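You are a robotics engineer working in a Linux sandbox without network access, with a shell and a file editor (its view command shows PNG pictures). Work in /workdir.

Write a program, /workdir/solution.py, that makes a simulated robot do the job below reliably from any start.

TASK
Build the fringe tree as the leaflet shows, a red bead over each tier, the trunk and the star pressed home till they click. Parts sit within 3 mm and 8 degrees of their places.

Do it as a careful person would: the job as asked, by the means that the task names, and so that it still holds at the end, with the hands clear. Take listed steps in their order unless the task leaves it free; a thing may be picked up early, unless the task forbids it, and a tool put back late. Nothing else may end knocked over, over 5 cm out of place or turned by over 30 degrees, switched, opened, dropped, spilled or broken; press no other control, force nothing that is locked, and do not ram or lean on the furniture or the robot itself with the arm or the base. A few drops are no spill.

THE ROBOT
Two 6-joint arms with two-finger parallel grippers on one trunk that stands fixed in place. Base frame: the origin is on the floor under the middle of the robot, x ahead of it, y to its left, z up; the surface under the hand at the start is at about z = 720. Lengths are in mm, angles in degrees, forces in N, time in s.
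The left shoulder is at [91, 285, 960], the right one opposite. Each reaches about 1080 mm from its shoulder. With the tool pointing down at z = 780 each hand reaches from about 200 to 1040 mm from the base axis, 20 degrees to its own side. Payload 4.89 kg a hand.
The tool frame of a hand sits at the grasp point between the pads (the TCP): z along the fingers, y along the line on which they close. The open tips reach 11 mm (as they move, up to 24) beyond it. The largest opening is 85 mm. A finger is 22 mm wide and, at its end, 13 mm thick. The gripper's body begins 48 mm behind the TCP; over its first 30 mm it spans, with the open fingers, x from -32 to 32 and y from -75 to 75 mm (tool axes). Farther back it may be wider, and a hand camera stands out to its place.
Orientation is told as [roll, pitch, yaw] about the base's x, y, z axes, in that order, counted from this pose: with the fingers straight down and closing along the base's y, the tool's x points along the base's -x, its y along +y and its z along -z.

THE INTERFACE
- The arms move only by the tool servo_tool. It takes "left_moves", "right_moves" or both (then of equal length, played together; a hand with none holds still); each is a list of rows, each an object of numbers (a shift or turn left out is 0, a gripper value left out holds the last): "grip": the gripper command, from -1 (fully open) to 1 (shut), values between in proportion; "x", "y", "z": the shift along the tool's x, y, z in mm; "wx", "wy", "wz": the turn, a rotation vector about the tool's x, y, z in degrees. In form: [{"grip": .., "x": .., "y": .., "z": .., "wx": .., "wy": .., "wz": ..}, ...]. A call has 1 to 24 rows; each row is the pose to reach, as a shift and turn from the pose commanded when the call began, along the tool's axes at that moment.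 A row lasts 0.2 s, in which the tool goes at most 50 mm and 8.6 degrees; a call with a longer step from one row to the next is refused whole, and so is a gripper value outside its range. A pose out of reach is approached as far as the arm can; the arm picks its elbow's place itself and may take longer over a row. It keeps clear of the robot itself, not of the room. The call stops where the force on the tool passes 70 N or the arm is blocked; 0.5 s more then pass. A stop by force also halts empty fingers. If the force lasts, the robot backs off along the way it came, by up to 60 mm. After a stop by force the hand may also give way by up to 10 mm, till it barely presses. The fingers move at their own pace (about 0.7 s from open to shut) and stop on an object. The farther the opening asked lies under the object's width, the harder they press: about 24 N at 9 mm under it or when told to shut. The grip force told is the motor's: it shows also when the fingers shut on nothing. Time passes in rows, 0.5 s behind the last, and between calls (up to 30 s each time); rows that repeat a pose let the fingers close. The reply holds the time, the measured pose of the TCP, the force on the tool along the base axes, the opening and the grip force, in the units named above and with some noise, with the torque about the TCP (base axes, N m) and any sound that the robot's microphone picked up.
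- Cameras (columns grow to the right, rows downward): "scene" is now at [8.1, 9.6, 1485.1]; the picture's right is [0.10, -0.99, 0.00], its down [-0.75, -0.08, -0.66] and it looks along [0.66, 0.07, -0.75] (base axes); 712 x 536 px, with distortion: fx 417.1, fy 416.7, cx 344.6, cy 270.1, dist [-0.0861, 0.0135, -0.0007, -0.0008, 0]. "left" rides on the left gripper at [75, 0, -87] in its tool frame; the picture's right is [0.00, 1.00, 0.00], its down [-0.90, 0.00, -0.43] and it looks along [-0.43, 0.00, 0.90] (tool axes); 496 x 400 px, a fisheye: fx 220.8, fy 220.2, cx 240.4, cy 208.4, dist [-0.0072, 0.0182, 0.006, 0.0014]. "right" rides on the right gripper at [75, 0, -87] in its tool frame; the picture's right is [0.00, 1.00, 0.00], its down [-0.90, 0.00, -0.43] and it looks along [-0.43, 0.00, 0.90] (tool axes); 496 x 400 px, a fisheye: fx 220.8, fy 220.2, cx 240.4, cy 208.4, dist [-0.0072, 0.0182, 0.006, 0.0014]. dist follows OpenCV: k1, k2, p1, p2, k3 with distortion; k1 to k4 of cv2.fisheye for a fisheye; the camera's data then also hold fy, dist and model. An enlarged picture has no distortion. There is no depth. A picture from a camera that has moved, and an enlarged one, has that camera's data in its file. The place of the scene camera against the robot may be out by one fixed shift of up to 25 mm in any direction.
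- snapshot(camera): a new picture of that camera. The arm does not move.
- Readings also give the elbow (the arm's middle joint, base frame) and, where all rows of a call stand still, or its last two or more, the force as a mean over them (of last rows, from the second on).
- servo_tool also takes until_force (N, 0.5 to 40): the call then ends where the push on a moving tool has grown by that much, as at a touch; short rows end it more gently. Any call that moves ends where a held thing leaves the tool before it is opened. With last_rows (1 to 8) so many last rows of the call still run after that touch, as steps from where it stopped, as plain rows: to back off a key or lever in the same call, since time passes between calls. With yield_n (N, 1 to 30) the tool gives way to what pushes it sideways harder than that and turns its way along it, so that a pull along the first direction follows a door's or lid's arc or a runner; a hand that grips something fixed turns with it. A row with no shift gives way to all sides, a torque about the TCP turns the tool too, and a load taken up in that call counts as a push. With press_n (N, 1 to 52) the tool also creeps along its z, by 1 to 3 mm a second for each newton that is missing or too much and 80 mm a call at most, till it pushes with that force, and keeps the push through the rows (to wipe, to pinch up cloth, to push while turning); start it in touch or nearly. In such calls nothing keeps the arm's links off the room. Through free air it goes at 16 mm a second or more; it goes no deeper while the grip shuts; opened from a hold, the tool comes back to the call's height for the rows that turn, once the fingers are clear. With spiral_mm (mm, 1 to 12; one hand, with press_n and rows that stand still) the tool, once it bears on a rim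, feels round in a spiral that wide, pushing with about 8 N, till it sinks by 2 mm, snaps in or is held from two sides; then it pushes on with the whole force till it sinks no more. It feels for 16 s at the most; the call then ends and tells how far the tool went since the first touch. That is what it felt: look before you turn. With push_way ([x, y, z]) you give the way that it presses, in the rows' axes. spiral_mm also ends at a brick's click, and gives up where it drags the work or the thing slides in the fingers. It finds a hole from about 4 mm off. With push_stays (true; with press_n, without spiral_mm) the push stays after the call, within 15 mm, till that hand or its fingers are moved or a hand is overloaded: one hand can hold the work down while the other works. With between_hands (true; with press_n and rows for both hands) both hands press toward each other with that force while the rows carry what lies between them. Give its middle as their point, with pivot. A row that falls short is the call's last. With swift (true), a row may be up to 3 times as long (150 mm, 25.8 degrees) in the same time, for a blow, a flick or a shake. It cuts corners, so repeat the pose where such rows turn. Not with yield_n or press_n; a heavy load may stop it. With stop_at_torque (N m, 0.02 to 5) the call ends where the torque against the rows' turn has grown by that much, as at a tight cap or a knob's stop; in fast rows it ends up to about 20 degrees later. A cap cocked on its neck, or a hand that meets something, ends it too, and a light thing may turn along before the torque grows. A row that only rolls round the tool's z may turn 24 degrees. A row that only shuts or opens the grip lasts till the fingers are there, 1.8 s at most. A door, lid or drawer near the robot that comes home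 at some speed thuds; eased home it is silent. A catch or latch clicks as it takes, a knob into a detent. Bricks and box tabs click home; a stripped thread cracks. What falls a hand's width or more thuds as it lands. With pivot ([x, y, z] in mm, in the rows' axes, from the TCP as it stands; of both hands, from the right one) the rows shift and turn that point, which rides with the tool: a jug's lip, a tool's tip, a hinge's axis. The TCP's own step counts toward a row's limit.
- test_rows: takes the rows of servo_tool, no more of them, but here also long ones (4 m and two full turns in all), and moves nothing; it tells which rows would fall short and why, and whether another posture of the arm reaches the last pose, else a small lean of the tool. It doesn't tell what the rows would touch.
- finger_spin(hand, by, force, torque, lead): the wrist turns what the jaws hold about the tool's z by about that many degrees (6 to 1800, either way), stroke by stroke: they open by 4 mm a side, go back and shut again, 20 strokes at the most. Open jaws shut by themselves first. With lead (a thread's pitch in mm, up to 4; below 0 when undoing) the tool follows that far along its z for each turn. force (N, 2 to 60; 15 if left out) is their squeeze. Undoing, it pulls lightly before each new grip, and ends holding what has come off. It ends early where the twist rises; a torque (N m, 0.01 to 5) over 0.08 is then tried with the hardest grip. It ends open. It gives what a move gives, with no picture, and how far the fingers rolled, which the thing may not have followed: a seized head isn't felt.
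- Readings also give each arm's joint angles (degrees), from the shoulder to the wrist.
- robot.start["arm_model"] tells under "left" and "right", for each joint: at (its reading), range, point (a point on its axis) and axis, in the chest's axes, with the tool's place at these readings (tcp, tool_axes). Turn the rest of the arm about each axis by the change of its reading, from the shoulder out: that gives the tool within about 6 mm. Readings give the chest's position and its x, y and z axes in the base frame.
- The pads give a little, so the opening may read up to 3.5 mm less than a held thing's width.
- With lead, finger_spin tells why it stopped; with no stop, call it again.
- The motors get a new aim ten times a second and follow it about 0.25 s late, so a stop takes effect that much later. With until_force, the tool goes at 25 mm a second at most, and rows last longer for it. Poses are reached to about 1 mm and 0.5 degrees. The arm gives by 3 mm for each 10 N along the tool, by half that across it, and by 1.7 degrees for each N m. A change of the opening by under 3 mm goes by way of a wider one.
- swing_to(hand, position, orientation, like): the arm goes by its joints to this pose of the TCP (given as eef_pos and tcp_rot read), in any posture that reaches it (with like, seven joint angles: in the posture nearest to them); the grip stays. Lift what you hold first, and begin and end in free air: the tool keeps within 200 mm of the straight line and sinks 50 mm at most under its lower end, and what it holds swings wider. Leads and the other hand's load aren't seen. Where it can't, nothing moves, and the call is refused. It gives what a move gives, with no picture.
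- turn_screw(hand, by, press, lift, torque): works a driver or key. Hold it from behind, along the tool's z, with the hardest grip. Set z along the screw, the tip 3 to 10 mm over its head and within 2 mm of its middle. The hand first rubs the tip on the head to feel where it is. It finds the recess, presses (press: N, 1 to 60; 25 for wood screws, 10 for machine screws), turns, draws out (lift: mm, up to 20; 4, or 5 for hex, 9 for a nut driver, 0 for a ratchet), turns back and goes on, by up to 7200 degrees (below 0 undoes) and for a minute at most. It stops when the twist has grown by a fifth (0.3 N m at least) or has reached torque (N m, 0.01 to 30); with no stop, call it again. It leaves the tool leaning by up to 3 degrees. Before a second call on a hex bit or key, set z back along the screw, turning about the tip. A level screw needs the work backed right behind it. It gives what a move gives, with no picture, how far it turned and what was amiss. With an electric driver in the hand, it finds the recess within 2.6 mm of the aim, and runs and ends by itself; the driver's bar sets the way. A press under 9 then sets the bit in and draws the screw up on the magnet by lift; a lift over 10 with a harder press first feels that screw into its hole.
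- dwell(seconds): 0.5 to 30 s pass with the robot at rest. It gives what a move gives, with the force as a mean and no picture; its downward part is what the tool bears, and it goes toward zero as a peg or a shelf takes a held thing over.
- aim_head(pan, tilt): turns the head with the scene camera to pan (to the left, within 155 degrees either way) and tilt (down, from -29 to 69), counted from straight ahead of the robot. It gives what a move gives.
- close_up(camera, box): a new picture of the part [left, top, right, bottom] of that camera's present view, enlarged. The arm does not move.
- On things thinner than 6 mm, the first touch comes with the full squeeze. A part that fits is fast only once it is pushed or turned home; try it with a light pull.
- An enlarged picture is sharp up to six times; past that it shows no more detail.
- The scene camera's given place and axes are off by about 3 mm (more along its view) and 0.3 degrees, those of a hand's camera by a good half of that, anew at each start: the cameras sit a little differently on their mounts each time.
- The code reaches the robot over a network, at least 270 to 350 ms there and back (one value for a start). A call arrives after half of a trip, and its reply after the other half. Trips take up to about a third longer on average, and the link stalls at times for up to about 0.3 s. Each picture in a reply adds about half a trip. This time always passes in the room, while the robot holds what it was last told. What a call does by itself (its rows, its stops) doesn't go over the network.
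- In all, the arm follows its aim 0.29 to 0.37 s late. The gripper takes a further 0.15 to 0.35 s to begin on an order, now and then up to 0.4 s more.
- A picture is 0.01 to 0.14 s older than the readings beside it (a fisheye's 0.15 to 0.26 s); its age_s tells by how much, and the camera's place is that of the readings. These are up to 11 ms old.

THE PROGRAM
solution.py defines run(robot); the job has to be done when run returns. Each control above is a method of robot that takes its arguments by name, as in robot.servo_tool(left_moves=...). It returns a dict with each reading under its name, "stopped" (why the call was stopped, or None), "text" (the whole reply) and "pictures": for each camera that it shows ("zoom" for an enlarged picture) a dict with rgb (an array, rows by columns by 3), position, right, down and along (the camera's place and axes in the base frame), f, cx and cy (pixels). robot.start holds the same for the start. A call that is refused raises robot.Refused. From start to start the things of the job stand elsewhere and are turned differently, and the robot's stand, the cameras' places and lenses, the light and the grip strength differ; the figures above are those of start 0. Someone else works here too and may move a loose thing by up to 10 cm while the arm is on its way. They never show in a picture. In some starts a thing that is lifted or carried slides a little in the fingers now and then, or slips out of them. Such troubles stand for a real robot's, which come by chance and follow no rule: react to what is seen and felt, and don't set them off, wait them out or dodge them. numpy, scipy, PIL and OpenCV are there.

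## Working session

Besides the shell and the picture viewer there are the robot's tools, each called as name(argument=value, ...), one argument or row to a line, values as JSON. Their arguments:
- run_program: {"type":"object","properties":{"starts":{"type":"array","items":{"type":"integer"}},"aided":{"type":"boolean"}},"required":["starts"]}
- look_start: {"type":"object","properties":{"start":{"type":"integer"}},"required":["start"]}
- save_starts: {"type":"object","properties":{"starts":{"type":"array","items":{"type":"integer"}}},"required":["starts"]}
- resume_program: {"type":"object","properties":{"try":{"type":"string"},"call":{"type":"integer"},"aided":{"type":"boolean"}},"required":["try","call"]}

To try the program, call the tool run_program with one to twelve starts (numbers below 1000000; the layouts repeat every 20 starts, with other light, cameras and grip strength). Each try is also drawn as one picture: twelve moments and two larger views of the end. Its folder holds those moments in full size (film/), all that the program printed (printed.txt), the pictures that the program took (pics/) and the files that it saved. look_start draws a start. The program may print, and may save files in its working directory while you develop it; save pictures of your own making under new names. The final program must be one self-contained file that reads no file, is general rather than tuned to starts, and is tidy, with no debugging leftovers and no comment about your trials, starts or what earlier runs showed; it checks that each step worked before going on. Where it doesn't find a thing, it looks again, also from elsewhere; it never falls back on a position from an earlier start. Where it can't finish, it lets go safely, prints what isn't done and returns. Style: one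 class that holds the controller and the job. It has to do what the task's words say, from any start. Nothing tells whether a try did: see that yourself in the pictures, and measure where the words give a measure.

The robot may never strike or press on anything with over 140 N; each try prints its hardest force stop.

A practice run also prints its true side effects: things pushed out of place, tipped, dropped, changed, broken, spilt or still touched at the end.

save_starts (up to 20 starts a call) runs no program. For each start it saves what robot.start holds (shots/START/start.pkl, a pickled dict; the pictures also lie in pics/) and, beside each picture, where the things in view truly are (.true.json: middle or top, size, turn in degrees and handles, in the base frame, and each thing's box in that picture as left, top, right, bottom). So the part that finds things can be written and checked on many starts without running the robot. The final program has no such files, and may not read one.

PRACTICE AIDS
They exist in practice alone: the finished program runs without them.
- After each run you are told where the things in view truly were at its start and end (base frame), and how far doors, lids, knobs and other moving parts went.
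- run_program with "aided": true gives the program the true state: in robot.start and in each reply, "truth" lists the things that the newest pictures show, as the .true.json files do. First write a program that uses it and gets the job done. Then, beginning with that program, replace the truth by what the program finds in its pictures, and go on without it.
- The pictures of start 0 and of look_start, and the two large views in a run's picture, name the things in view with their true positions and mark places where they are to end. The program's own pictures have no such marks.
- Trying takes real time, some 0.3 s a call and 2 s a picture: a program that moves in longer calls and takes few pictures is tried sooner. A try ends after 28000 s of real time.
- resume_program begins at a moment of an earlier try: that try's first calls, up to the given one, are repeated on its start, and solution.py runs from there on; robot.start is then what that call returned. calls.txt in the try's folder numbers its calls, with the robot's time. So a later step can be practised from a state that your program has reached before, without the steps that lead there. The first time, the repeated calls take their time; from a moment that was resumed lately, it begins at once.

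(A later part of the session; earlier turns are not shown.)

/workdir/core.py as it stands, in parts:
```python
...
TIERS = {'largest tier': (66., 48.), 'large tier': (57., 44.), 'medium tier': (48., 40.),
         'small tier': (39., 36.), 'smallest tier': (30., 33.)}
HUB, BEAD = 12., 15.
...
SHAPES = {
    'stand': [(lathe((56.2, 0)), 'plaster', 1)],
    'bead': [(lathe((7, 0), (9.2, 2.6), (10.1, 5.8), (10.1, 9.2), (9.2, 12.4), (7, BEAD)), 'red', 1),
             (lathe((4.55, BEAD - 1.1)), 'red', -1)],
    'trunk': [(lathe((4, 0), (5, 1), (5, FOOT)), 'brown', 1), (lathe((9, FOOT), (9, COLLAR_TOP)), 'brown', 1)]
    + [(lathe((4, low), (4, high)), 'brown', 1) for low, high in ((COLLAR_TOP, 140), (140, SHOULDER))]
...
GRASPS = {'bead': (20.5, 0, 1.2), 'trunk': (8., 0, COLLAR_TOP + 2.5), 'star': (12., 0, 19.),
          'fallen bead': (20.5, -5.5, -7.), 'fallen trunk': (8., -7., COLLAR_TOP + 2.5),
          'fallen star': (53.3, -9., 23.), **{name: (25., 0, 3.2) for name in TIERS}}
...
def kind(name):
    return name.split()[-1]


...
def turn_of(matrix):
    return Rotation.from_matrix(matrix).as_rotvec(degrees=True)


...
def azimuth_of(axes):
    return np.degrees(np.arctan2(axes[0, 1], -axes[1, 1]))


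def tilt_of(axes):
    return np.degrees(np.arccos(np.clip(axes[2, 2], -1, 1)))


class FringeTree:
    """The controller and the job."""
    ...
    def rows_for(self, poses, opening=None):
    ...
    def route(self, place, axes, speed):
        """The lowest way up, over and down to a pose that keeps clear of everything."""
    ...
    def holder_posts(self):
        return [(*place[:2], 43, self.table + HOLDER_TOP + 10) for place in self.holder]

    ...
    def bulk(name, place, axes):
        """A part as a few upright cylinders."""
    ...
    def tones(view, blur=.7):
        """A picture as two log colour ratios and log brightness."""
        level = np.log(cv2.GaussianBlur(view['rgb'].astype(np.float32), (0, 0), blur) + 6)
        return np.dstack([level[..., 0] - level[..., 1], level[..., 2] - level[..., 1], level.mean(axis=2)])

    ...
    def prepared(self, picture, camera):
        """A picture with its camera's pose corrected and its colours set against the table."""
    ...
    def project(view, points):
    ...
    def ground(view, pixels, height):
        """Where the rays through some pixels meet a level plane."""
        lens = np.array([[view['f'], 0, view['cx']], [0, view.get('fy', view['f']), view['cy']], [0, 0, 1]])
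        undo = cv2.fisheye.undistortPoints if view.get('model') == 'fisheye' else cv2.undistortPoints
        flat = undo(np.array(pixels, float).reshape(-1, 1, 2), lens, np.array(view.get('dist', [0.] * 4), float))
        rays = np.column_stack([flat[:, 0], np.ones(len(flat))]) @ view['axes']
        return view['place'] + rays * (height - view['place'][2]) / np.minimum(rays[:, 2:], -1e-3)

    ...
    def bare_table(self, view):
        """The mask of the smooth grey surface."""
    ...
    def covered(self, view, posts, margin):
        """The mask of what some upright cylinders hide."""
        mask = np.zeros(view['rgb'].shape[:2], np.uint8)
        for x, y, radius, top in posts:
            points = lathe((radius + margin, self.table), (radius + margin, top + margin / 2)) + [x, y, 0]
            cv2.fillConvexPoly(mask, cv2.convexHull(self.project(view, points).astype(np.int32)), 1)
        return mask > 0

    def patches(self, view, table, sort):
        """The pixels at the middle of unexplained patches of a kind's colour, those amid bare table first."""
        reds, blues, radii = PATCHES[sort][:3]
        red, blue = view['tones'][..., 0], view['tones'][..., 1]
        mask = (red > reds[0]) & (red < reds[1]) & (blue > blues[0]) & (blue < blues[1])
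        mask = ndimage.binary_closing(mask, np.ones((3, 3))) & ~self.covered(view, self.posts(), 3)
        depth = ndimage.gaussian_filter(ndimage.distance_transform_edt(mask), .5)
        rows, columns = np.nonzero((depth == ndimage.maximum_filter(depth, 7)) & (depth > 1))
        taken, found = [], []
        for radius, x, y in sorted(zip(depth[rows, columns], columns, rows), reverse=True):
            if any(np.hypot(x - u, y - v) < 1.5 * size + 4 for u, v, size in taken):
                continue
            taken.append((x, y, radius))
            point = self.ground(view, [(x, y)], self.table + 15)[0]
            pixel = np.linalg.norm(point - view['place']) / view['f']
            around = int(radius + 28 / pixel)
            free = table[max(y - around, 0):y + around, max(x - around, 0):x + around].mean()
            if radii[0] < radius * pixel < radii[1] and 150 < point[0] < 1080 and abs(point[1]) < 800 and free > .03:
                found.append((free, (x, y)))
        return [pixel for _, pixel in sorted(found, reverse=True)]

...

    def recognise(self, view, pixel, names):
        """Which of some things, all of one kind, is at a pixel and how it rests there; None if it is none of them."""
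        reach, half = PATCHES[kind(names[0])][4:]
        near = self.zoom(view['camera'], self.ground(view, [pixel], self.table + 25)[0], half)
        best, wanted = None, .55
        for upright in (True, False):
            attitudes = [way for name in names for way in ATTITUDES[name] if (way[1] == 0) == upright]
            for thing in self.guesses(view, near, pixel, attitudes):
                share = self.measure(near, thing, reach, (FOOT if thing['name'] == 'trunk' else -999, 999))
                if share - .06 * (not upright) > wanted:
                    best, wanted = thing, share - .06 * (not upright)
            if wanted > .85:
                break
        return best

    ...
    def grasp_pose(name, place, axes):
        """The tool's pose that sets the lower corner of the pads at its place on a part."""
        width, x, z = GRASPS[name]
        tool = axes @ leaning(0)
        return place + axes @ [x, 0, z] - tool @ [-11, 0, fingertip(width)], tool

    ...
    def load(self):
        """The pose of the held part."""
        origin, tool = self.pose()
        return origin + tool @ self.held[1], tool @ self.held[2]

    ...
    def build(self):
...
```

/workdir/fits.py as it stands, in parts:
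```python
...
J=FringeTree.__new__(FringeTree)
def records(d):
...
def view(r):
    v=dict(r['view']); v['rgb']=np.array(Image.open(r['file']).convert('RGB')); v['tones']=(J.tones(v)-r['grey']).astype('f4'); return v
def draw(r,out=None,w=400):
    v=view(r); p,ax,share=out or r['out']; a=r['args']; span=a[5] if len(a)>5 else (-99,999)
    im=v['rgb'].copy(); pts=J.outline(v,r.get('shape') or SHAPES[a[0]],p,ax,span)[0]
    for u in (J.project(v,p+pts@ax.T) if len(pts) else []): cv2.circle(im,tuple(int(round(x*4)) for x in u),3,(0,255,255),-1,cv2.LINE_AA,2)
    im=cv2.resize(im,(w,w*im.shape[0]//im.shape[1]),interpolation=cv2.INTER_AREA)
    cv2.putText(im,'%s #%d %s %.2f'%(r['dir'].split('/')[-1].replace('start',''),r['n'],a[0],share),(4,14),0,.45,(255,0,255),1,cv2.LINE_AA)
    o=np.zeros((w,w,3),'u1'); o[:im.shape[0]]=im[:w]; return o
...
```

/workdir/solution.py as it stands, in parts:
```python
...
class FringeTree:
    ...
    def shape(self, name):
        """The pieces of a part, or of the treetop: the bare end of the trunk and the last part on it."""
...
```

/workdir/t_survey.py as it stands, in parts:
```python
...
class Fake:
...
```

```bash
            raise RuntimeError('the fingers missed the %s' % name)
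        origin, tool = self.pose()
        self.source = (thing['place'], thing['axes'])
        self.hold(name, thing['place'] + tool[:, 1] * ((origin - thing['place']) @ tool[:, 1]), thing['axes'])
        rise = {'trunk': FOOT + 6, 'star': 16}.get(name, 0)
        if rise:
            self.move(origin + UP * rise, tool, 25)

    def put_back(self):
        """Sets the held part down where it was taken from."""
        place, axes = self.source
        self.travel(*self.carrying(place + UP * 35, axes))
        self.lower(place - UP * 3, axes, 15, 4)
        self.let_go()

''')
between('    def inspect(self',None,'''    def inspect(self, view):
        """Measures how the part lies in the fingers."""
        name = self.held[0]
        slack = (4, .5, 1.5 if name in ('bead', *TIERS) else 3, 8 if name == 'fallen bead' else .5, 5, .01)
        place, axes, share = self.fit(view, SHAPES[name], *self.load(), slack, 7, (-999, SHOULDER))
        if share < .35:
            raise RuntimeError('the %s is not seen in the fingers' % name)
        self.hold(name, place, axes)

    # ------------------------------------------------------------------ building

    def plan_approach(self, top, seat, back):
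        """The level axes in which the held part comes to the tree: at ease, clear and with little turning.

        The trunk and the star come from the side, where the scene camera sees how they are held.
        """
        hand, options = self.hand, []
        eye = self.lenses['scene']['position']
        for azimuth in range(0, 360, 10):
            axes = turned(UP * azimuth)
            poses = [self.carrying(place, axes) for place in (top - axes[:, 0] * back, top, seat)]
            ease = min(self.skeleton(hand, *pose)[1] for pose in poses)
            if ease > 0:
                gap = min(self.clearance(hand, *poses[0]), self.clearance(hand, *poses[2], target=True) + 12)
                score = min(gap, 20) + 20 * ease
                score -= .02 * abs(self.winding(hand, *poses[0]) - self.winding(hand, *self.pose()))
                if kind(self.held[0]) in ('trunk', 'star'):
                    arm, sight = self.skeleton(hand, *poses[1])[0][len(HAND_BODY):], unit(top - eye)
                    hidden = np.linalg.norm(np.cross(arm[:, :3] - eye, sight), axis=1).min() < 95
                    score -= 40 * abs(axes[:2, 0] @ unit(sight[:2])) + 40 * hidden
                options.append((score, azimuth))
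        if not options:
            raise RuntimeError('the %s arm cannot reach the tree' % hand)
        return turned(UP * max(options)[1])

    def on_trunk(self, height):
        return self.stand + UP * (height - FOOT)

    def find_tip(self):
        """Measures the top of the trunk with the hand camera."""
        view = self.zoom(self.hand, self.on_trunk(TRUNK - 15), 40)
        foot, _, share = self.fit(view, treetop(self.done, TRUNK - 75), self.on_trunk(0), LEVEL,
                                  (30, 30, .01, .01, .01, .01), 12, (TRUNK - 74, TRUNK))
        if share < .45:
            raise RuntimeError('the top of the trunk is not where it was')
        self.stand = foot + UP * FOOT

    def side_view(self, point, half, shape, place):
        """An enlarged scene picture, shifted so that it shows a piece of the tree where that was measured."""
        view = self.zoom('scene', point, half)
        found, _, share = self.fit(view, shape, place, LEVEL, (20, 20, .1, .01, .01, .01), 6)
        if share < .3:
            raise RuntimeError('the scene camera does not see the tree')
        return dict(view, place=view['place'] + place - found)

    def lower(self, place, axes, speed, force):
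        """Lowers the held part till it meets a force; returns how far short of the place it is."""
        self.move(*self.carrying(place, axes), speed, until_force=force)
        return self.load()[0][2] - place[2]

    def work_down(self, height, axes, speed, force):
        """Lowers the held part along the trunk, feeling round where it catches; tells whether it got down."""
        name, place, frame = self.held
        for angle in (None, None, 0, 180, 90, 270, 45, 225, 135, 315):
            if angle is not None:
                self.held = (name, place + self.pose()[1].T @ turned(UP * angle) @ [1.2, 0, 0], frame)
                self.move(*self.carrying(np.r_[self.stand[:2], self.load()[0][2] + 2.5], axes), 20)
            if self.lower(self.on_trunk(height), axes, speed, force) < 3.5:
                return True
        return False

    def press(self, force, **options):
        """Presses the held part straight down."""
        way = self.pose()[1].T @ -UP
        self.play([self.pose()] * 8, press_n=force, push_way=[float(value) for value in way], **options)

    def let_go(self):
        name = self.held[0]
        self.held = None
        self.set_opening(GRASPS[name][0] + 16)
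        place, tool = self.pose()
        self.move(place - tool[:, 2] * 70, speed=100)

    def push_home(self, mouth, depth, axes):
        """Leads the held part into or onto its mate and presses it till it clicks."""
        name = self.held[0]
        self.move(*self.carrying(mouth + UP * 3, axes), 30)
        self.settle(*self.carrying(mouth + UP * 3, axes))
        self.clicked = False
        if self.lower(mouth - UP * 6, axes, 8, 5) > 3:
            self.press(8, spiral_mm=4)
        if not self.clicked and self.load()[0][2] < mouth[2] - 3:
            self.lower(mouth - UP * (depth + 2), axes, 10, 7)
            for force in (12, 20, 30):
                if not self.clicked:
                    self.press(force)
        if not self.clicked:
            self.move(*self.carrying(mouth + UP * 20, axes), 25)
            raise RuntimeError('the %s did not click home' % name)
        self.press(10)

    def plant_trunk(self):
        axes = self.plan_approach(self.stand + UP * 25, self.on_trunk(0), 60)
        self.travel(*self.carrying(self.stand + UP * 25 - axes[:, 0] * 60, axes))
        view = self.zoom(self.hand, self.stand, 85)
        stand, _, share = self.fit(view, SHAPES['stand'], self.stand, LEVEL, (40, 40, .01, .01, .01, .01), 25)
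        if share < .4:
            raise RuntimeError('the stand is not where it was')
        self.stand = stand
        self.move(*self.carrying(stand + UP * 20, axes), 80)
        self.inspect(self.side_view(stand + UP * 85, 125, SHAPES['stand'], stand))
        self.push_home(stand, FOOT, axes)

    def thread(self):
        """Leads a tier or a bead down the trunk till it rests on the stack."""
        name = self.held[0]
        radius, skirt = (TIERS[name][0], TIERS[name][1] - HUB) if name in TIERS else (20, 0)
        seat, overhang = stack_top(self.done), max(-GRASPS[name][2], 0)
        over, back = TRUNK + skirt + 18, 60 + radius * .75
        axes = self.plan_approach(self.on_trunk(over), self.on_trunk(seat), back)
        self.travel(*self.carrying(self.on_trunk(over) - axes[:, 0] * back, axes))
        size, centre = self.framing(name)
        self.inspect(self.zoom(self.hand, self.load()[0] + UP * centre, size + 8))
        self.find_tip()
        way = [self.pose()] + [self.carrying(self.on_trunk(height), axes) for height in (over, TRUNK + 4)]
        self.play(self.line(*way[:2], 100) + self.line(*way[1:], 60) + way[-1:])
        self.settle(*way[-1])
        seated = (self.lower(self.on_trunk(SHOULDER + 3), axes, 12, 4) < 4
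                  and self.work_down(SHOULDER - 6, axes, 8, 6)
                  and self.work_down(seat + overhang + 5, axes, 25, 8)
                  and .5 < self.lower(self.on_trunk(seat - 5), axes, 7, 4) < 10 + overhang)
        if not seated:
            self.move(*self.carrying(self.on_trunk(over), axes), 25)
            raise RuntimeError('the %s did not reach its seat' % name)

    def crown(self):
        axes = self.plan_approach(self.on_trunk(TRUNK + 18), self.on_trunk(SHOULDER), 85)
        self.travel(*self.carrying(self.on_trunk(TRUNK + 18) - axes[:, 0] * 85, axes))
        self.find_tip()
        self.move(*self.carrying(self.on_trunk(TRUNK + 18), axes), 80)
        self.inspect(self.side_view(self.on_trunk(TRUNK + 25), 60, treetop(self.done), self.on_trunk(0)))
        self.push_home(self.on_trunk(TRUNK), TRUNK - SHOULDER, axes)

    def sits(self, name):
        """Whether a part that has left the fingers is on its seat all the same."""
        if name in ('trunk', 'star'):
            return self.clicked
        shape = treetop(self.done + [name])
        view = self.side_view(self.on_trunk(140), 80, shape, self.on_trunk(0))
        return self.fit(view, shape[2:], self.on_trunk(0), LEVEL, (1, 1, 1, .01, .01, .01), 2)[2] > .45

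    def tick_off(self, name):
        self.done.append(name)
        self.attempts, self.grasps_tried, self.clicked = 0, [], False

    def step_back(self):
        """Opens fingers that have shut without their part, and parks the arm."""
        if not self.held and self.state[self.hand + '_finger_force'] > 5:
            self.set_opening(self.opening() + 25)
        self.park()

    def mount(self, name):
        """One attempt at the next part, from whatever state the last one left."""
        self.step_back()
        self.find_tree()
        if self.attempts and not self.held and self.sits(name):
            self.tick_off(name)
            return
        self.survey()
        if self.held and self.attempts % 3 == 0:
            self.put_back()
            self.survey()
        if not self.held:
            self.pick(name)
        {'trunk': self.plant_trunk, 'star': self.crown}.get(name, self.thread)()
        self.tick_off(name)
        self.let_go()

    def attempt(self, step, *arguments):
        try:
            step(*arguments)
        except (RuntimeError, self.robot.Refused) as trouble:
            print(trouble)
            self.attempts += 1

    def build(self):
        while not self.calibrated and self.attempts < ATTEMPTS:
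            self.attempt(self.prepare)
        while self.done != ORDER and self.attempts < ATTEMPTS:
            self.attempt(self.mount, ORDER[len(self.done)])
        for release in (self.put_back, self.let_go):
            if self.held:
                self.attempt(release)
        self.attempt(self.step_back)
        if self.done != ORDER:
            print('not mounted:', ', '.join(ORDER[len(self.done):]))


def run(robot):
    FringeTree(robot).build()
''')
sub('''        heading = np.degrees(self.heading(hand, place - axes[:, 2] * self.arms[hand]['hand'] - self.arms[hand]['base']))
''','''        arm = self.arms[hand]
        heading = np.degrees(self.heading(hand, place - axes[:, 2] * arm['hand'] - arm['base']))
''')
open('core.py','w').write(s)
E
python -c "import core"; awk 'length>120{print FILENAME": "FNR}' core.py; wc -l core.py
cat > t_survey.py <<'E'
import pickle,glob,json,time,sys
from core import *
from PIL import Image
class Fake:
    def __init__(s,n): s.start=pickle.load(open(f'shots/{n%20}/start.pkl','rb'))
NM={'spacer bead':'bead','tree trunk':'trunk','wooden star':'star','tree stand':'stand'}
def nm(t): return NM.get(t['name'],t['name'].replace(' fringe',''))
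def anchors(j,v,T):
    tb=j.bare_table(v); out=[]
    for sort in PATCHES:
        P=j.patches(v,tb,sort); TT=[t for t in T if nm(t) in SHAPES and kind(nm(t))==sort]; s=''
        hit=set()
        for p in P:
            d=[np.linalg.norm(j.ground(v,[p],t['centre'][2] if sort!='trunk' else j.table+35)[0][:2]-t['centre'][:2]) for t in TT]
            lim={'stand':80,'tier':35,'bead':12,'star':20,'trunk':90}[sort]
            if d and min(d)<lim: s+='+' if np.argmin(d) not in hit else '='; hit.add(np.argmin(d))
            else: s+='.'
        out.append('%s %s%s'%(sort,s,' MISS%d'%(len(TT)-len(hit)) if len(hit)<len(TT) else ''))
        if sort!='trunk':
            for t in TT:
                c=np.array(t['centre'],float)
                if sort=='stand': j.stand=np.r_[c[:2],j.table+46]
                else: j.things.append(dict(name=nm(t),place=c-UP*{'bead':7.5,'star':29}.get(sort,-10),axes=LEVEL))
    return ' | '.join(out)
if __name__=='__main__':
    from an import load
    for d in sorted(glob.glob('runs/013*')):
        n=int(d.split('start')[1]); j=FringeTree(Fake(n))
        from fits import records
        R=records(d); r=[r for r in R if r['caller']=='side_view'][0]; j.grey['scene']=r['grey']
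        pic=load(sorted(glob.glob(d+'/pics/*_scene.png'))[2][:-4]); j.mount_error['scene'][:3]=r['view']['place']-r['view']['position']
        T=json.load(open(f'shots/{n}/pics/000_scene.true.json')); T=T['things'] if isinstance(T,dict) else T
        print(n,anchors(j,j.prepared(pic,'scene'),T))
    for n in (3,16,17,18,19,28):
        o=pickle.load(open(f'runs/014_start{n}/out.pkl','rb'))
        for k,v in enumerate([o['scene']]+o['hand']):
            j=FringeTree(Fake(n)); j.table=o['table']; cam='scene' if k==0 else 'left' if k<3 else 'right'
            v['tones']=(j.tones(v)-o['grey'][cam]).astype('f4'); print(n,cam,anchors(j,v,o['truth']))
E
python t_survey.py
```

```text
1175 core.py
1 stand .+ | tier .+.+. MISS3 | bead +++++ | star + | trunk +
10 stand .+.. | tier +++. MISS2 | bead +++++ | star + | trunk +.
11 stand ......+......... | tier +++. MISS2 | bead +++++ | star + | trunk ....+..
12 stand .+... | tier ++.+ MISS2 | bead +++++ | star + | trunk +..
13 stand ..+.... | tier +++. MISS2 | bead +++++ | star + | trunk .+...
14 stand .+... | tier +++. MISS2 | bead +++++ | star + | trunk +..
15 stand .+... | tier ++.. MISS3 | bead +++++ | star  MISS1 | trunk +..
5 stand +...... | tier +++. MISS2 | bead +++++ | star + | trunk +.....
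6 stand ..+. | tier +..=+ MISS3 | bead +++++ | star + | trunk +..
7 stand .+.... | tier +++. MISS2 | bead +++++ | star + | trunk +...
8 stand .......+.... | tier .+++ MISS2 | bead +++++ | star + | trunk ...+.
9 stand +. | tier +++.= MISS2 | bead +++++ | star + | trunk +
3 scene stand + | tier ++. MISS3 | bead ++++ MISS1 | star + | trunk +.
3 left stand + | tier +++ MISS2 | bead ++++ MISS1 | star  MISS1 | trunk  MISS1
3 left stand ..... MISS1 | tier ++=+=+ MISS1 | bead ++++ MISS1 | star + | trunk +=..
3 right stand .+=. | tier +.. MISS4 | bead + MISS4 | star + | trunk +..
3 right stand ....+ | tier ++ MISS3 | bead ++++ MISS1 | star  MISS1 | trunk +..
16 scene stand .+... | tier ++.+. MISS2 | bead +++++ | star + | trunk +..
16 left stand +. | tier ++.+==.= MISS2 | bead ++++ MISS1 | star  MISS1 | trunk +
16 left stand .... MISS1 | tier +=+. MISS3 | bead +++ MISS2 | star + | trunk ..+
16 right stand .+= | tier +. MISS4 | bead ++ MISS3 | star + | trunk +
16 right stand . MISS1 | tier ..+.+ MISS3 | bead +++ MISS2 | star + | trunk +
17 scene stand +.. | tier ++++ MISS1 | bead +++++ | star + | trunk +...
17 left stand .+ | tier ++++ MISS1 | bead +++++ | star  MISS1 | trunk . MISS1
17 left stand .......... MISS1 | tier +.+. MISS3 | bead +++ MISS2 | star + | trunk +........
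17 right stand ....+= | tier ++ MISS3 | bead + MISS4 | star + | trunk .+..
17 right stand .... MISS1 | tier ++=... MISS3 | bead +++ MISS2 | star + | trunk +...
18 scene stand .+. | tier +.++ MISS2 | bead ++++ MISS1 | star + | trunk +
18 left stand .+= | tier +.. MISS4 | bead +++++ | star  MISS1 | trunk +
18 left stand ..+ | tier +=..+ MISS3 | bead +++ MISS2 | star  MISS1 | trunk +..
18 right stand .+ | tier +=. MISS4 | bead ++ MISS3 | star + | trunk +
18 right stand ..+= | tier ++=.+= MISS2 | bead +++++ | star + | trunk +
19 scene stand +.=. | tier .+.+ MISS3 | bead ++++ MISS1 | star + | trunk . MISS1
19 left stand +=.. | tier ..++ MISS3 | bead ++++ MISS1 | star  MISS1 | trunk .. MISS1
19 left stand ...+. | tier ++.. MISS3 | bead  MISS5 | star  MISS1 | trunk .. MISS1
19 right stand .+. | tier ...+ MISS4 | bead  MISS5 | star + | trunk . MISS1
19 right stand .. MISS1 | tier ++++ MISS1 | bead ++++ MISS1 | star  MISS1 | trunk  MISS1
28 scene stand ....+....... | tier +..=+ MISS3 | bead ++++ MISS1 | star + | trunk ...... MISS1
28 left stand .+. | tier .+.++ MISS2 | bead ++++ MISS1 | star  MISS1 | trunk +.
28 left stand .. MISS1 | tier +=+.. MISS3 | bead +++ MISS2 | star  MISS1 | trunk +..
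28 right stand +.... | tier ... MISS5 | bead +++ MISS2 | star + | trunk +...
28 right stand .+ | tier +..+.== MISS3 | bead ++ MISS3 | star  MISS1 | trunk +
```

```bash
cd /workdir && python - <<'E'
from t_survey import *
ims=[]
for n,k in ((16,0),(28,0),(19,0),(16,1)):
    o=pickle.load(open(f'runs/014_start{n}/out.pkl','rb')); v=([o['scene']]+o['hand'])[k]
    j=FringeTree(Fake(n)); j.table=o['table']
    v['tones']=(j.tones(v)-o['grey']['scene' if k==0 else 'left']).astype('f4')
    red,blue=v['tones'][...,0],v['tones'][...,1]; im=v['rgb'].copy()
    im[(red<-.14)&(blue<-.14)]=(0,255,0); im[(red>.25)&(red<.62)&(blue>-.8)&(blue<-.1)]=(255,0,255)
    h,w=im.shape[:2]
    if k==0: im=im[int(h*.3):int(h*.75),int(w*.2):int(w*.8)]
    ims.append(cv2.resize(im,(760,440),interpolation=cv2.INTER_NEAREST))
Image.fromarray(np.vstack([np.hstack(ims[i:i+2]) for i in (0,2)])).save('/tmp/a.png')
E
```

```text
(no output)
```

View /tmp/a.png

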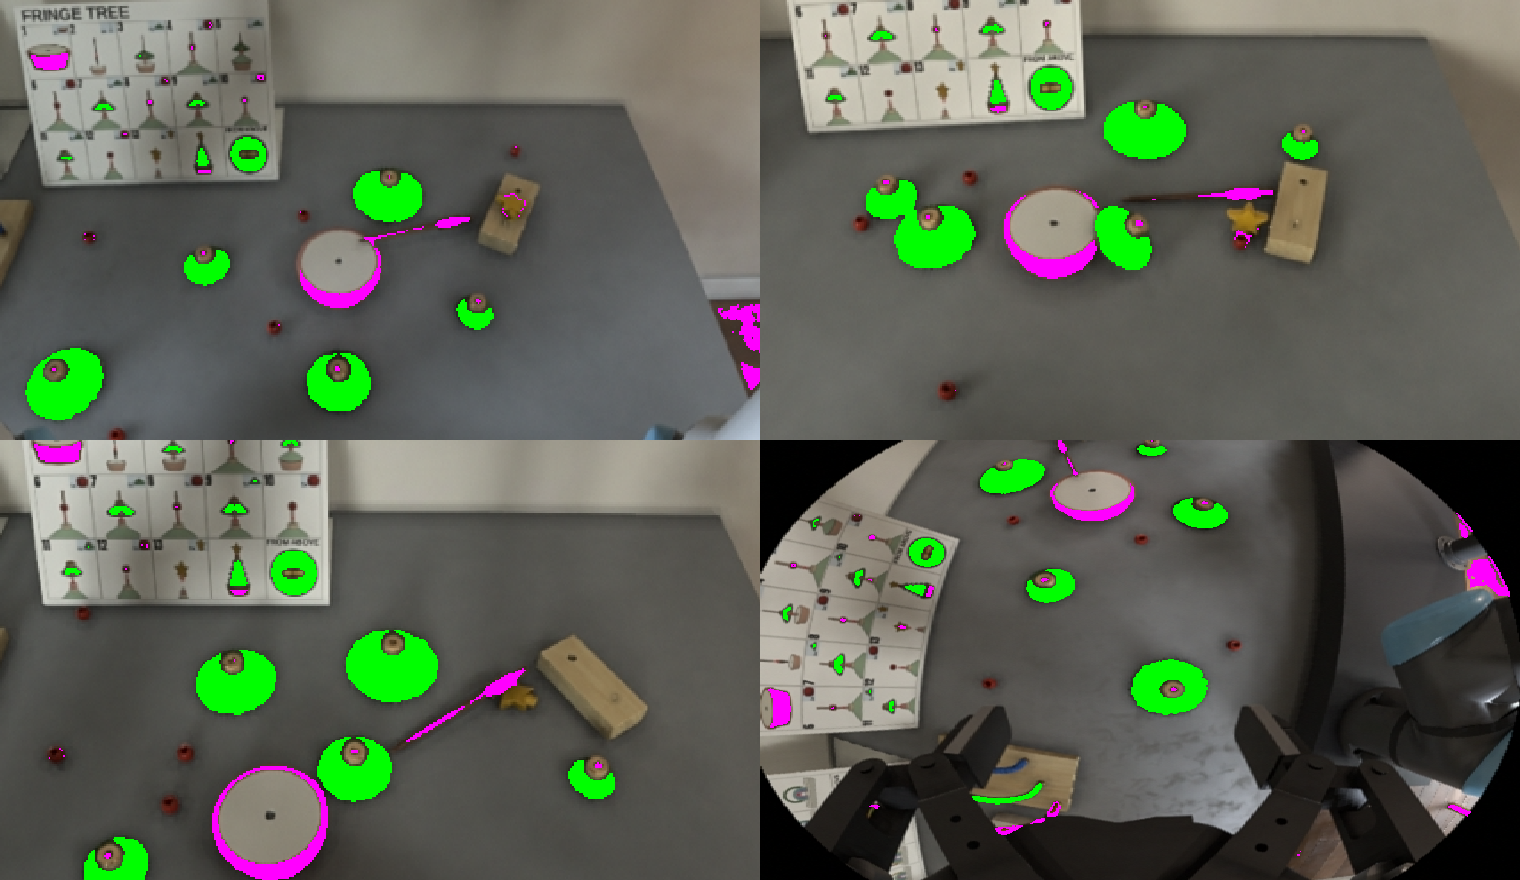

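```bash
cd /workdir && cat > ed.py <<'E'
class Ed:
    def __init__(s,f='core.py'): s.f=f; s.s=open(f).read()
    def sub(s,a,b):
        assert s.s.count(a)==1,(s.s.count(a),a)
        s.s=s.s.replace(a,b)
    def between(s,a,b,new):
        i=s.s.index(a); j=s.s.index(b,i) if b else len(s.s)
        s.s=s.s[:i]+new+s.s[j:]
    def save(s): open(s.f,'w').write(s.s)
E
python - <<'E'
from ed import Ed
e=Ed()
e.sub('''    def posts(self, ignore=None):
        """The tree and the loose parts as''','''    def posts(self, things):
        """The tree and some loose parts as''')
e.sub('''        for thing in self.things:
            if thing is not ignore:
                found += self.bulk(''','''        for thing in things:
            found += self.bulk(''')
e.sub('''        posts = np.array(body + self.holder_posts() + self.posts(target), float)
''','''        others = [thing for thing in self.things if thing is not target]
        posts = np.array(body + self.holder_posts() + self.posts(others), float)
''')
e.sub("self.holder_posts() + self.posts(), 18","self.holder_posts() + self.posts(self.things), 18")
e.sub('''    def patches(self''','''    def explained(self, view, sort):
        """The mask of the tree and of the known things of a kind."""
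        return self.covered(view, self.posts([thing for thing in self.things if kind(thing['name']) == sort]), 3)

    def patches(self''')
e.sub('''        mask = ndimage.binary_closing(mask, np.ones((3, 3))) & ~self.covered(view, self.posts(), 3)
''','''        bridge = cv2.getStructuringElement(cv2.MORPH_ELLIPSE, (25, 25) if sort == 'tier' else (3, 3))
        mask = cv2.morphologyEx((mask & ~self.explained(view, sort)).astype(np.uint8), cv2.MORPH_CLOSE, bridge)
''')
e.sub("not self.covered(view, self.posts(), 3)[pixel[::-1]]","not self.explained(view, sort)[pixel[::-1]]")
e.sub("(6.5, 22)","(4.5, 22)")
e.sub("(13, 75), -12, 35, 95","(8, 75), -12, 35, 95")
e.save()
E
python t_survey.py | grep -v "left\|right"; python t_survey.py | grep "left\|right" | head -8
```

```text
1 stand .+ | tier +++++ | bead +++++ | star + | trunk +
10 stand .+. | tier +++++ | bead +++++ | star + | trunk +
11 stand ....+...... | tier +++++. | bead +++++ | star + | trunk ...+...
12 stand .+... | tier +++++ | bead +++++ | star + | trunk +..
13 stand ..+.... | tier +++++ | bead +++++ | star + | trunk ....+...
14 stand .+... | tier +++++. | bead +++++ | star + | trunk +..
15 stand ..+.. | tier +++++ | bead +++++ | star  MISS1 | trunk +..
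5 stand +..... | tier +++++ | bead +++++ | star + | trunk +.....
6 stand ..+. | tier +++++ | bead +++++ | star + | trunk +...
7 stand .....+... | tier +++++ | bead +++++ | star + | trunk ...+...
8 stand ......+... | tier +++++ | bead +++++ | star + | trunk ..+
9 stand +... | tier +++++ | bead +++++ | star + | trunk .+
3 scene stand .+ | tier +++++ | bead ++++ MISS1 | star + | trunk +
16 scene stand .+... | tier +++++ | bead +++++ | star + | trunk +...
17 scene stand +. | tier ++++ MISS1 | bead +++++ | star + | trunk +.
18 scene stand .+.. | tier +++++. | bead ++++ MISS1 | star + | trunk +
19 scene stand +.= | tier +++++ | bead ++++ MISS1 | star + | trunk +
28 scene stand ...+....... | tier ++++ MISS1 | bead ++++ MISS1 | star + | trunk ..+...
3 left stand .+ | tier +++.. MISS2 | bead +++++ | star  MISS1 | trunk +
3 left stand ..... MISS1 | tier ++.++. MISS1 | bead +++++ | star + | trunk +=..
3 right stand .+=.. | tier ++++ MISS1 | bead + MISS4 | star + | trunk +..
3 right stand ....+ | tier +++++ | bead +++++ | star  MISS1 | trunk +..
16 left stand +. | tier ++++.. MISS1 | bead ++++ MISS1 | star  MISS1 | trunk +
16 left stand ... MISS1 | tier ++++. MISS1 | bead +++ MISS2 | star + | trunk .+
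16 right stand .+= | tier +.++ MISS2 | bead ++ MISS3 | star + | trunk +
16 right stand . MISS1 | tier +++.+ MISS1 | bead +++ MISS2 | star + | trunk +
```

```bash
cd /workdir && python - <<'E'
from t_survey import *
from an import load
from fits import records
d='runs/013_start15'; j=FringeTree(Fake(15)); R=records(d); r=[r for r in R if r['caller']=='side_view'][0]; j.grey['scene']=r['grey']
pic=load(sorted(glob.glob(d+'/pics/*_scene.png'))[2][:-4]); j.mount_error['scene'][:3]=r['view']['place']-r['view']['position']
v=j.prepared(pic,'scene'); T=json.load(open(f'shots/15/pics/000_scene.true.json')); T=T['things'] if isinstance(T,dict) else T
t=[t for t in T if t['name']=='wooden star'][0]; x,y=j.project(v,np.array([t['centre']],float))[0].astype(int)
tb=j.bare_table(v); im=v['rgb'].copy(); im2=im.copy(); im2[tb]=(0,0,255); red,blue=v['tones'][...,0],v['tones'][...,1]; im2[(blue<-.75)&(red>0)&(red<.45)]=(255,0,0)
c=lambda a:cv2.resize(a[y-40:y+40,x-40:x+40],None,fx=5,fy=5,interpolation=0)
Image.fromarray(np.hstack([c(im),c(im2)])).save('/tmp/a.png')
E
```

```text
(no output)
```

View /tmp/a.png

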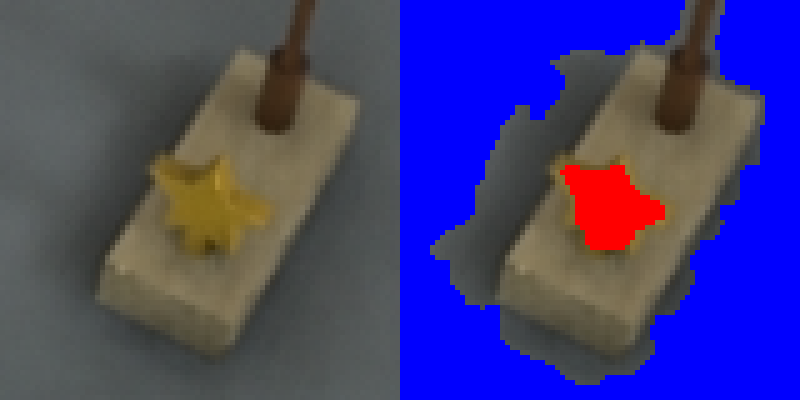

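```bash
cd /workdir && sed -i 's/around = int(radius + 28 \/ pixel)/around = int(radius + 45 \/ pixel)/' core.py && python t_survey.py | grep -v "left\|right" | sed -n '3p;7p;11p' && cat > dev.py <<'E'


# ---------------------------------------------------------------- development wrapper
import pickle, sys, traceback, re, random, time as _time
_log = open('log.txt', 'w', buffering=1)
_NM = {'spacer bead': 'bead', 'tree trunk': 'trunk', 'wooden star': 'star', 'tree stand': 'stand'}
DROPS = {}


def _r(v, n=1):
    return np.round(np.asarray(v, float), n).tolist()


def _centre(name, p, ax):
    z = HUB - TIERS[name][1] / 2 if name in TIERS else {'bead': 7.5, 'trunk': 106, 'star': 29.5, 'stand': -23}[kind(name)]
    return p + ax[:, 2] * z


class Dev(FringeTree):
    count = 0
    nfit = 0
    nzoom = -1
    depth = 0
    dropped = ()

    def log(self, *a):
        print('%4d %6.1f' % (self.count, self.state.get('time', 0)), ' ' * self.depth, *a, file=_log)

    def call(self, control, **arguments):
        self.count += 1
        reply = super().call(control, **arguments)
        h = self.hand
        extra = [l for l in reply['text'].split('\n') if not re.match(r'(time|left|right|chest|head|truth)', l) and l.strip()]
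        opts = {k: v for k, v in arguments.items() if not k.endswith('_moves') and k != 'push_way'}
        n = len(arguments.get(h + '_moves', []))
        if control == 'servo_tool':
            self.log('  servo', h[0], n, opts or '', _r(self.state[h + '_eef_pos']), 'F', _r(self.state[h + '_ft_force']),
                     'w', self.state[h + '_gripper_width'], self.state[h + '_finger_force'], re.sub(r'stopped in row (\d+) \(\w+ hand\): the force on the tool changed.*', r'TOUCH \1', '|'.join(extra))[:400])
        elif control not in ('close_up', 'snapshot'):
            self.log('  ', control, opts, '|'.join(extra)[:400])
        return reply

    def travel(self, place, axes, opening=None):
        if DROPS and self.held and len(self.done) not in self.dropped:
            self.dropped += (len(self.done),)
            rnd = random.Random(int(self.robot.start['right_eef_pos'][0] * 10) * 100 + len(self.done))
            if rnd.random() < DROPS.get(kind(self.held[0]), 0):
                rows = self.rows_for(self.route(place, axes, 130)[:14])
                k = rnd.randint(1, max(1, min(7, len(rows) - 1)))
                rows[min(k, len(rows) - 1)]['grip'] = 1 - (GRASPS[self.held[0]][0] + 25) / 42.5
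                self.held = None
                self.call('servo_tool', **{self.hand + '_moves': rows})
                raise RuntimeError('DROP')
        return super().travel(place, axes, opening)

    def zoom(self, camera, *a):
        view = super().zoom(camera, *a)
        self.nzoom += 1
        return dict(view, index=self.nzoom)

    def fit(self, view, shape, place, axes, *a):
        p, ax, share = super().fit(view, shape, place, axes, *a)
        self.nfit += 1
        msg = ''
        truth = self.state.get('truth')
        f = sys._getframe(1)
        caller = f.f_code.co_name
        name = f.f_locals['name'] if caller in ('measure', 'inspect') else 'stand' if shape is SHAPES['stand'] else 'trunk'
        if caller == 'measure':
            caller = f.f_back.f_code.co_name
        t = err = None
        if truth:
            truth = truth['things'] if isinstance(truth, dict) else truth
            c = [t for t in truth if _NM.get(t['name'], t['name'].replace(' fringe', '')) == name.replace('fallen ', '')]
            if c:
                t = min(c, key=lambda t: np.linalg.norm(t['centre'] - _centre(name, p, ax)))
                err = _centre(name, p, ax) - t['centre']
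                msg = 'ERR %s tilt %.0f/%s' % (_r(err), tilt_of(ax), t['tilt'])
        if caller != 'recognise':
            self.log('FIT', self.nfit, caller, name, _r(p), 'moved', _r(axes.T @ (p - place)), 'turn', _r(turn_of(axes.T @ ax)), 'share %.2f' % share, msg)
        else:
            self.tried.append((share, self.nfit, name, msg))
        with open('fits.pkl', 'ab') as f:
            pickle.dump(dict(view={k: v for k, v in view.items() if k not in ('rgb', 'tones', 'unlike')}, grey=self.grey[view['camera']], n=self.nfit, call=self.count,
                             caller=caller, name=name, shape=shape if shape is not SHAPES.get(name) else None, args=(place, axes, *a), out=(p, ax, share), truth=t, err=err, table=self.table), f)
        return p, ax, share

    def recognise(self, view, pixel, names):
        self.tried = []
        t0 = _time.process_time()
        out = super().recognise(view, pixel, names)
        best = {}
        for x in sorted(self.tried):
            best[x[2]] = x
        self.log('REC', kind(names[0]), view['camera'], _r(self.ground(view, [pixel], self.table + 15)[0][:2], 0), '->', out and out['name'], '%.1fs' % (_time.process_time() - t0),
                 '; '.join('%.2f #%d %s %s' % (*x[:3], x[3] * (i == 0)) for i, x in enumerate(sorted(best.values())[::-1][:2])))
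        return out


def _trace(name):
    inner = getattr(FringeTree, name)

    def method(self, *a, **k):
        self.log(name, *[x for x in a if isinstance(x, (str, int, float))])
        self.depth += 1
        try:
            out = inner(self, *a, **k)
        except Exception as e:
            if name in ('mount', 'prepare'):
                self.log('!!', name, *a, repr(e))
            raise
        finally:
            self.depth -= 1
        if name == 'survey':
            self.log('things', ' '.join('%s%s' % (t['name'].replace(' tier', ''), tuple(int(x) for x in t['place'][:2])) for t in self.things), 'stand', None if self.stand is None else _r(self.stand))
        if name in ('calibrate', 'prepare'):
            self.log('mount', {c: _r(e, 2) for c, e in self.mount_error.items()}, 'stand', _r(self.stand, 2))
        if name == 'plan_pick':
            self.log('->', out[0]['name'], _r(out[0]['place']), out[1], 'az %.0f' % azimuth_of(self.grasp_pose(out[0]['name'], *out[2])[1]))
        if name in ('inspect', 'pick') and self.held:
            self.log('held', _r(self.held[1]), 'tilt %.1f' % tilt_of(self.load()[1]))
        if name in ('lower', 'sits'):
            self.log('->', out if not isinstance(out, float) else round(out, 2), 'load', _r(self.load()[0]) if self.held else None)
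        return out
    setattr(Dev, name, method)


for _n in ('prepare mount survey calibrate plan_pick pick inspect lower push_home let_go put_back sits').split():
    _trace(_n)


def run(robot):
    job = Dev(robot)
    try:
        job.build()
    except Exception:
        job.log(traceback.format_exc())
        print(traceback.format_exc()[-300:])
    job.log('END', len(job.done), _time.process_time())
E
python - <<'E'
from ed import Ed
e=Ed('fits.py')
e.sub("v['tones']=(J.tones(v)-r['grey']).astype('f4'); return v","v['tones']=(J.tones(v)-r['grey']).astype('f4'); v['unlike']={}; return v")
e.sub("span=a[5] if len(a)>5 else (-99,999)","span=a[4] if len(a)>4 else (-999,999)")
e.sub("SHAPES[a[0]]","SHAPES[r['name']]")
e.sub("r['n'],a[0],share","r['n'],r['name'],share")
e.save()
E
cat > stats.py <<'E'
import sys,glob,collections
from fits import *
G=collections.defaultdict(list)
for pat in sys.argv[1:]:
  for d in sorted(glob.glob('runs/'+pat+'_start*')):
    for r in records(d):
        if r['caller']=='recognise': continue
        nm=r['name']; nm='tier' if 'tier' in nm else nm
        e=r['err'] if r['err'] is not None else np.zeros(3)
        G[r['caller'],nm].append((np.hypot(*e[:2]),e[2],r['out'][2],d[5:].replace('start',''),r['n']))
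for k,v in sorted(G.items()):
    a=np.array([x[:3] for x in v]); w=v[a[:,0].argmax()]; l=v[a[:,2].argmin()]
    print('%-11s %-12s n=%3d xy %.1f %.1f %.1f (%s:%d) | z %.1f..%.1f..%.1f | share %.2f (%s:%d) p10 %.2f'%(*k,len(v),np.median(a[:,0]),np.percentile(a[:,0],90),w[0],w[3],w[4],a[:,1].min(),np.median(a[:,1]),a[:,1].max(),l[2],l[3],l[4],np.percentile(a[:,2],10)))
E
(cat core.py dev.py; echo "DROPS = {'trunk': 1, 'star': 1, 'tier': .4, 'bead': .7}") > solution.py
```

```text
11 stand ..+.............. | tier +++++. | bead +++++ | star + | trunk .+..........
15 stand .+... | tier +++++. | bead +++++ | star + | trunk +..
8 stand ....+........ | tier +++++. | bead +++++ | star + | trunk +...
```

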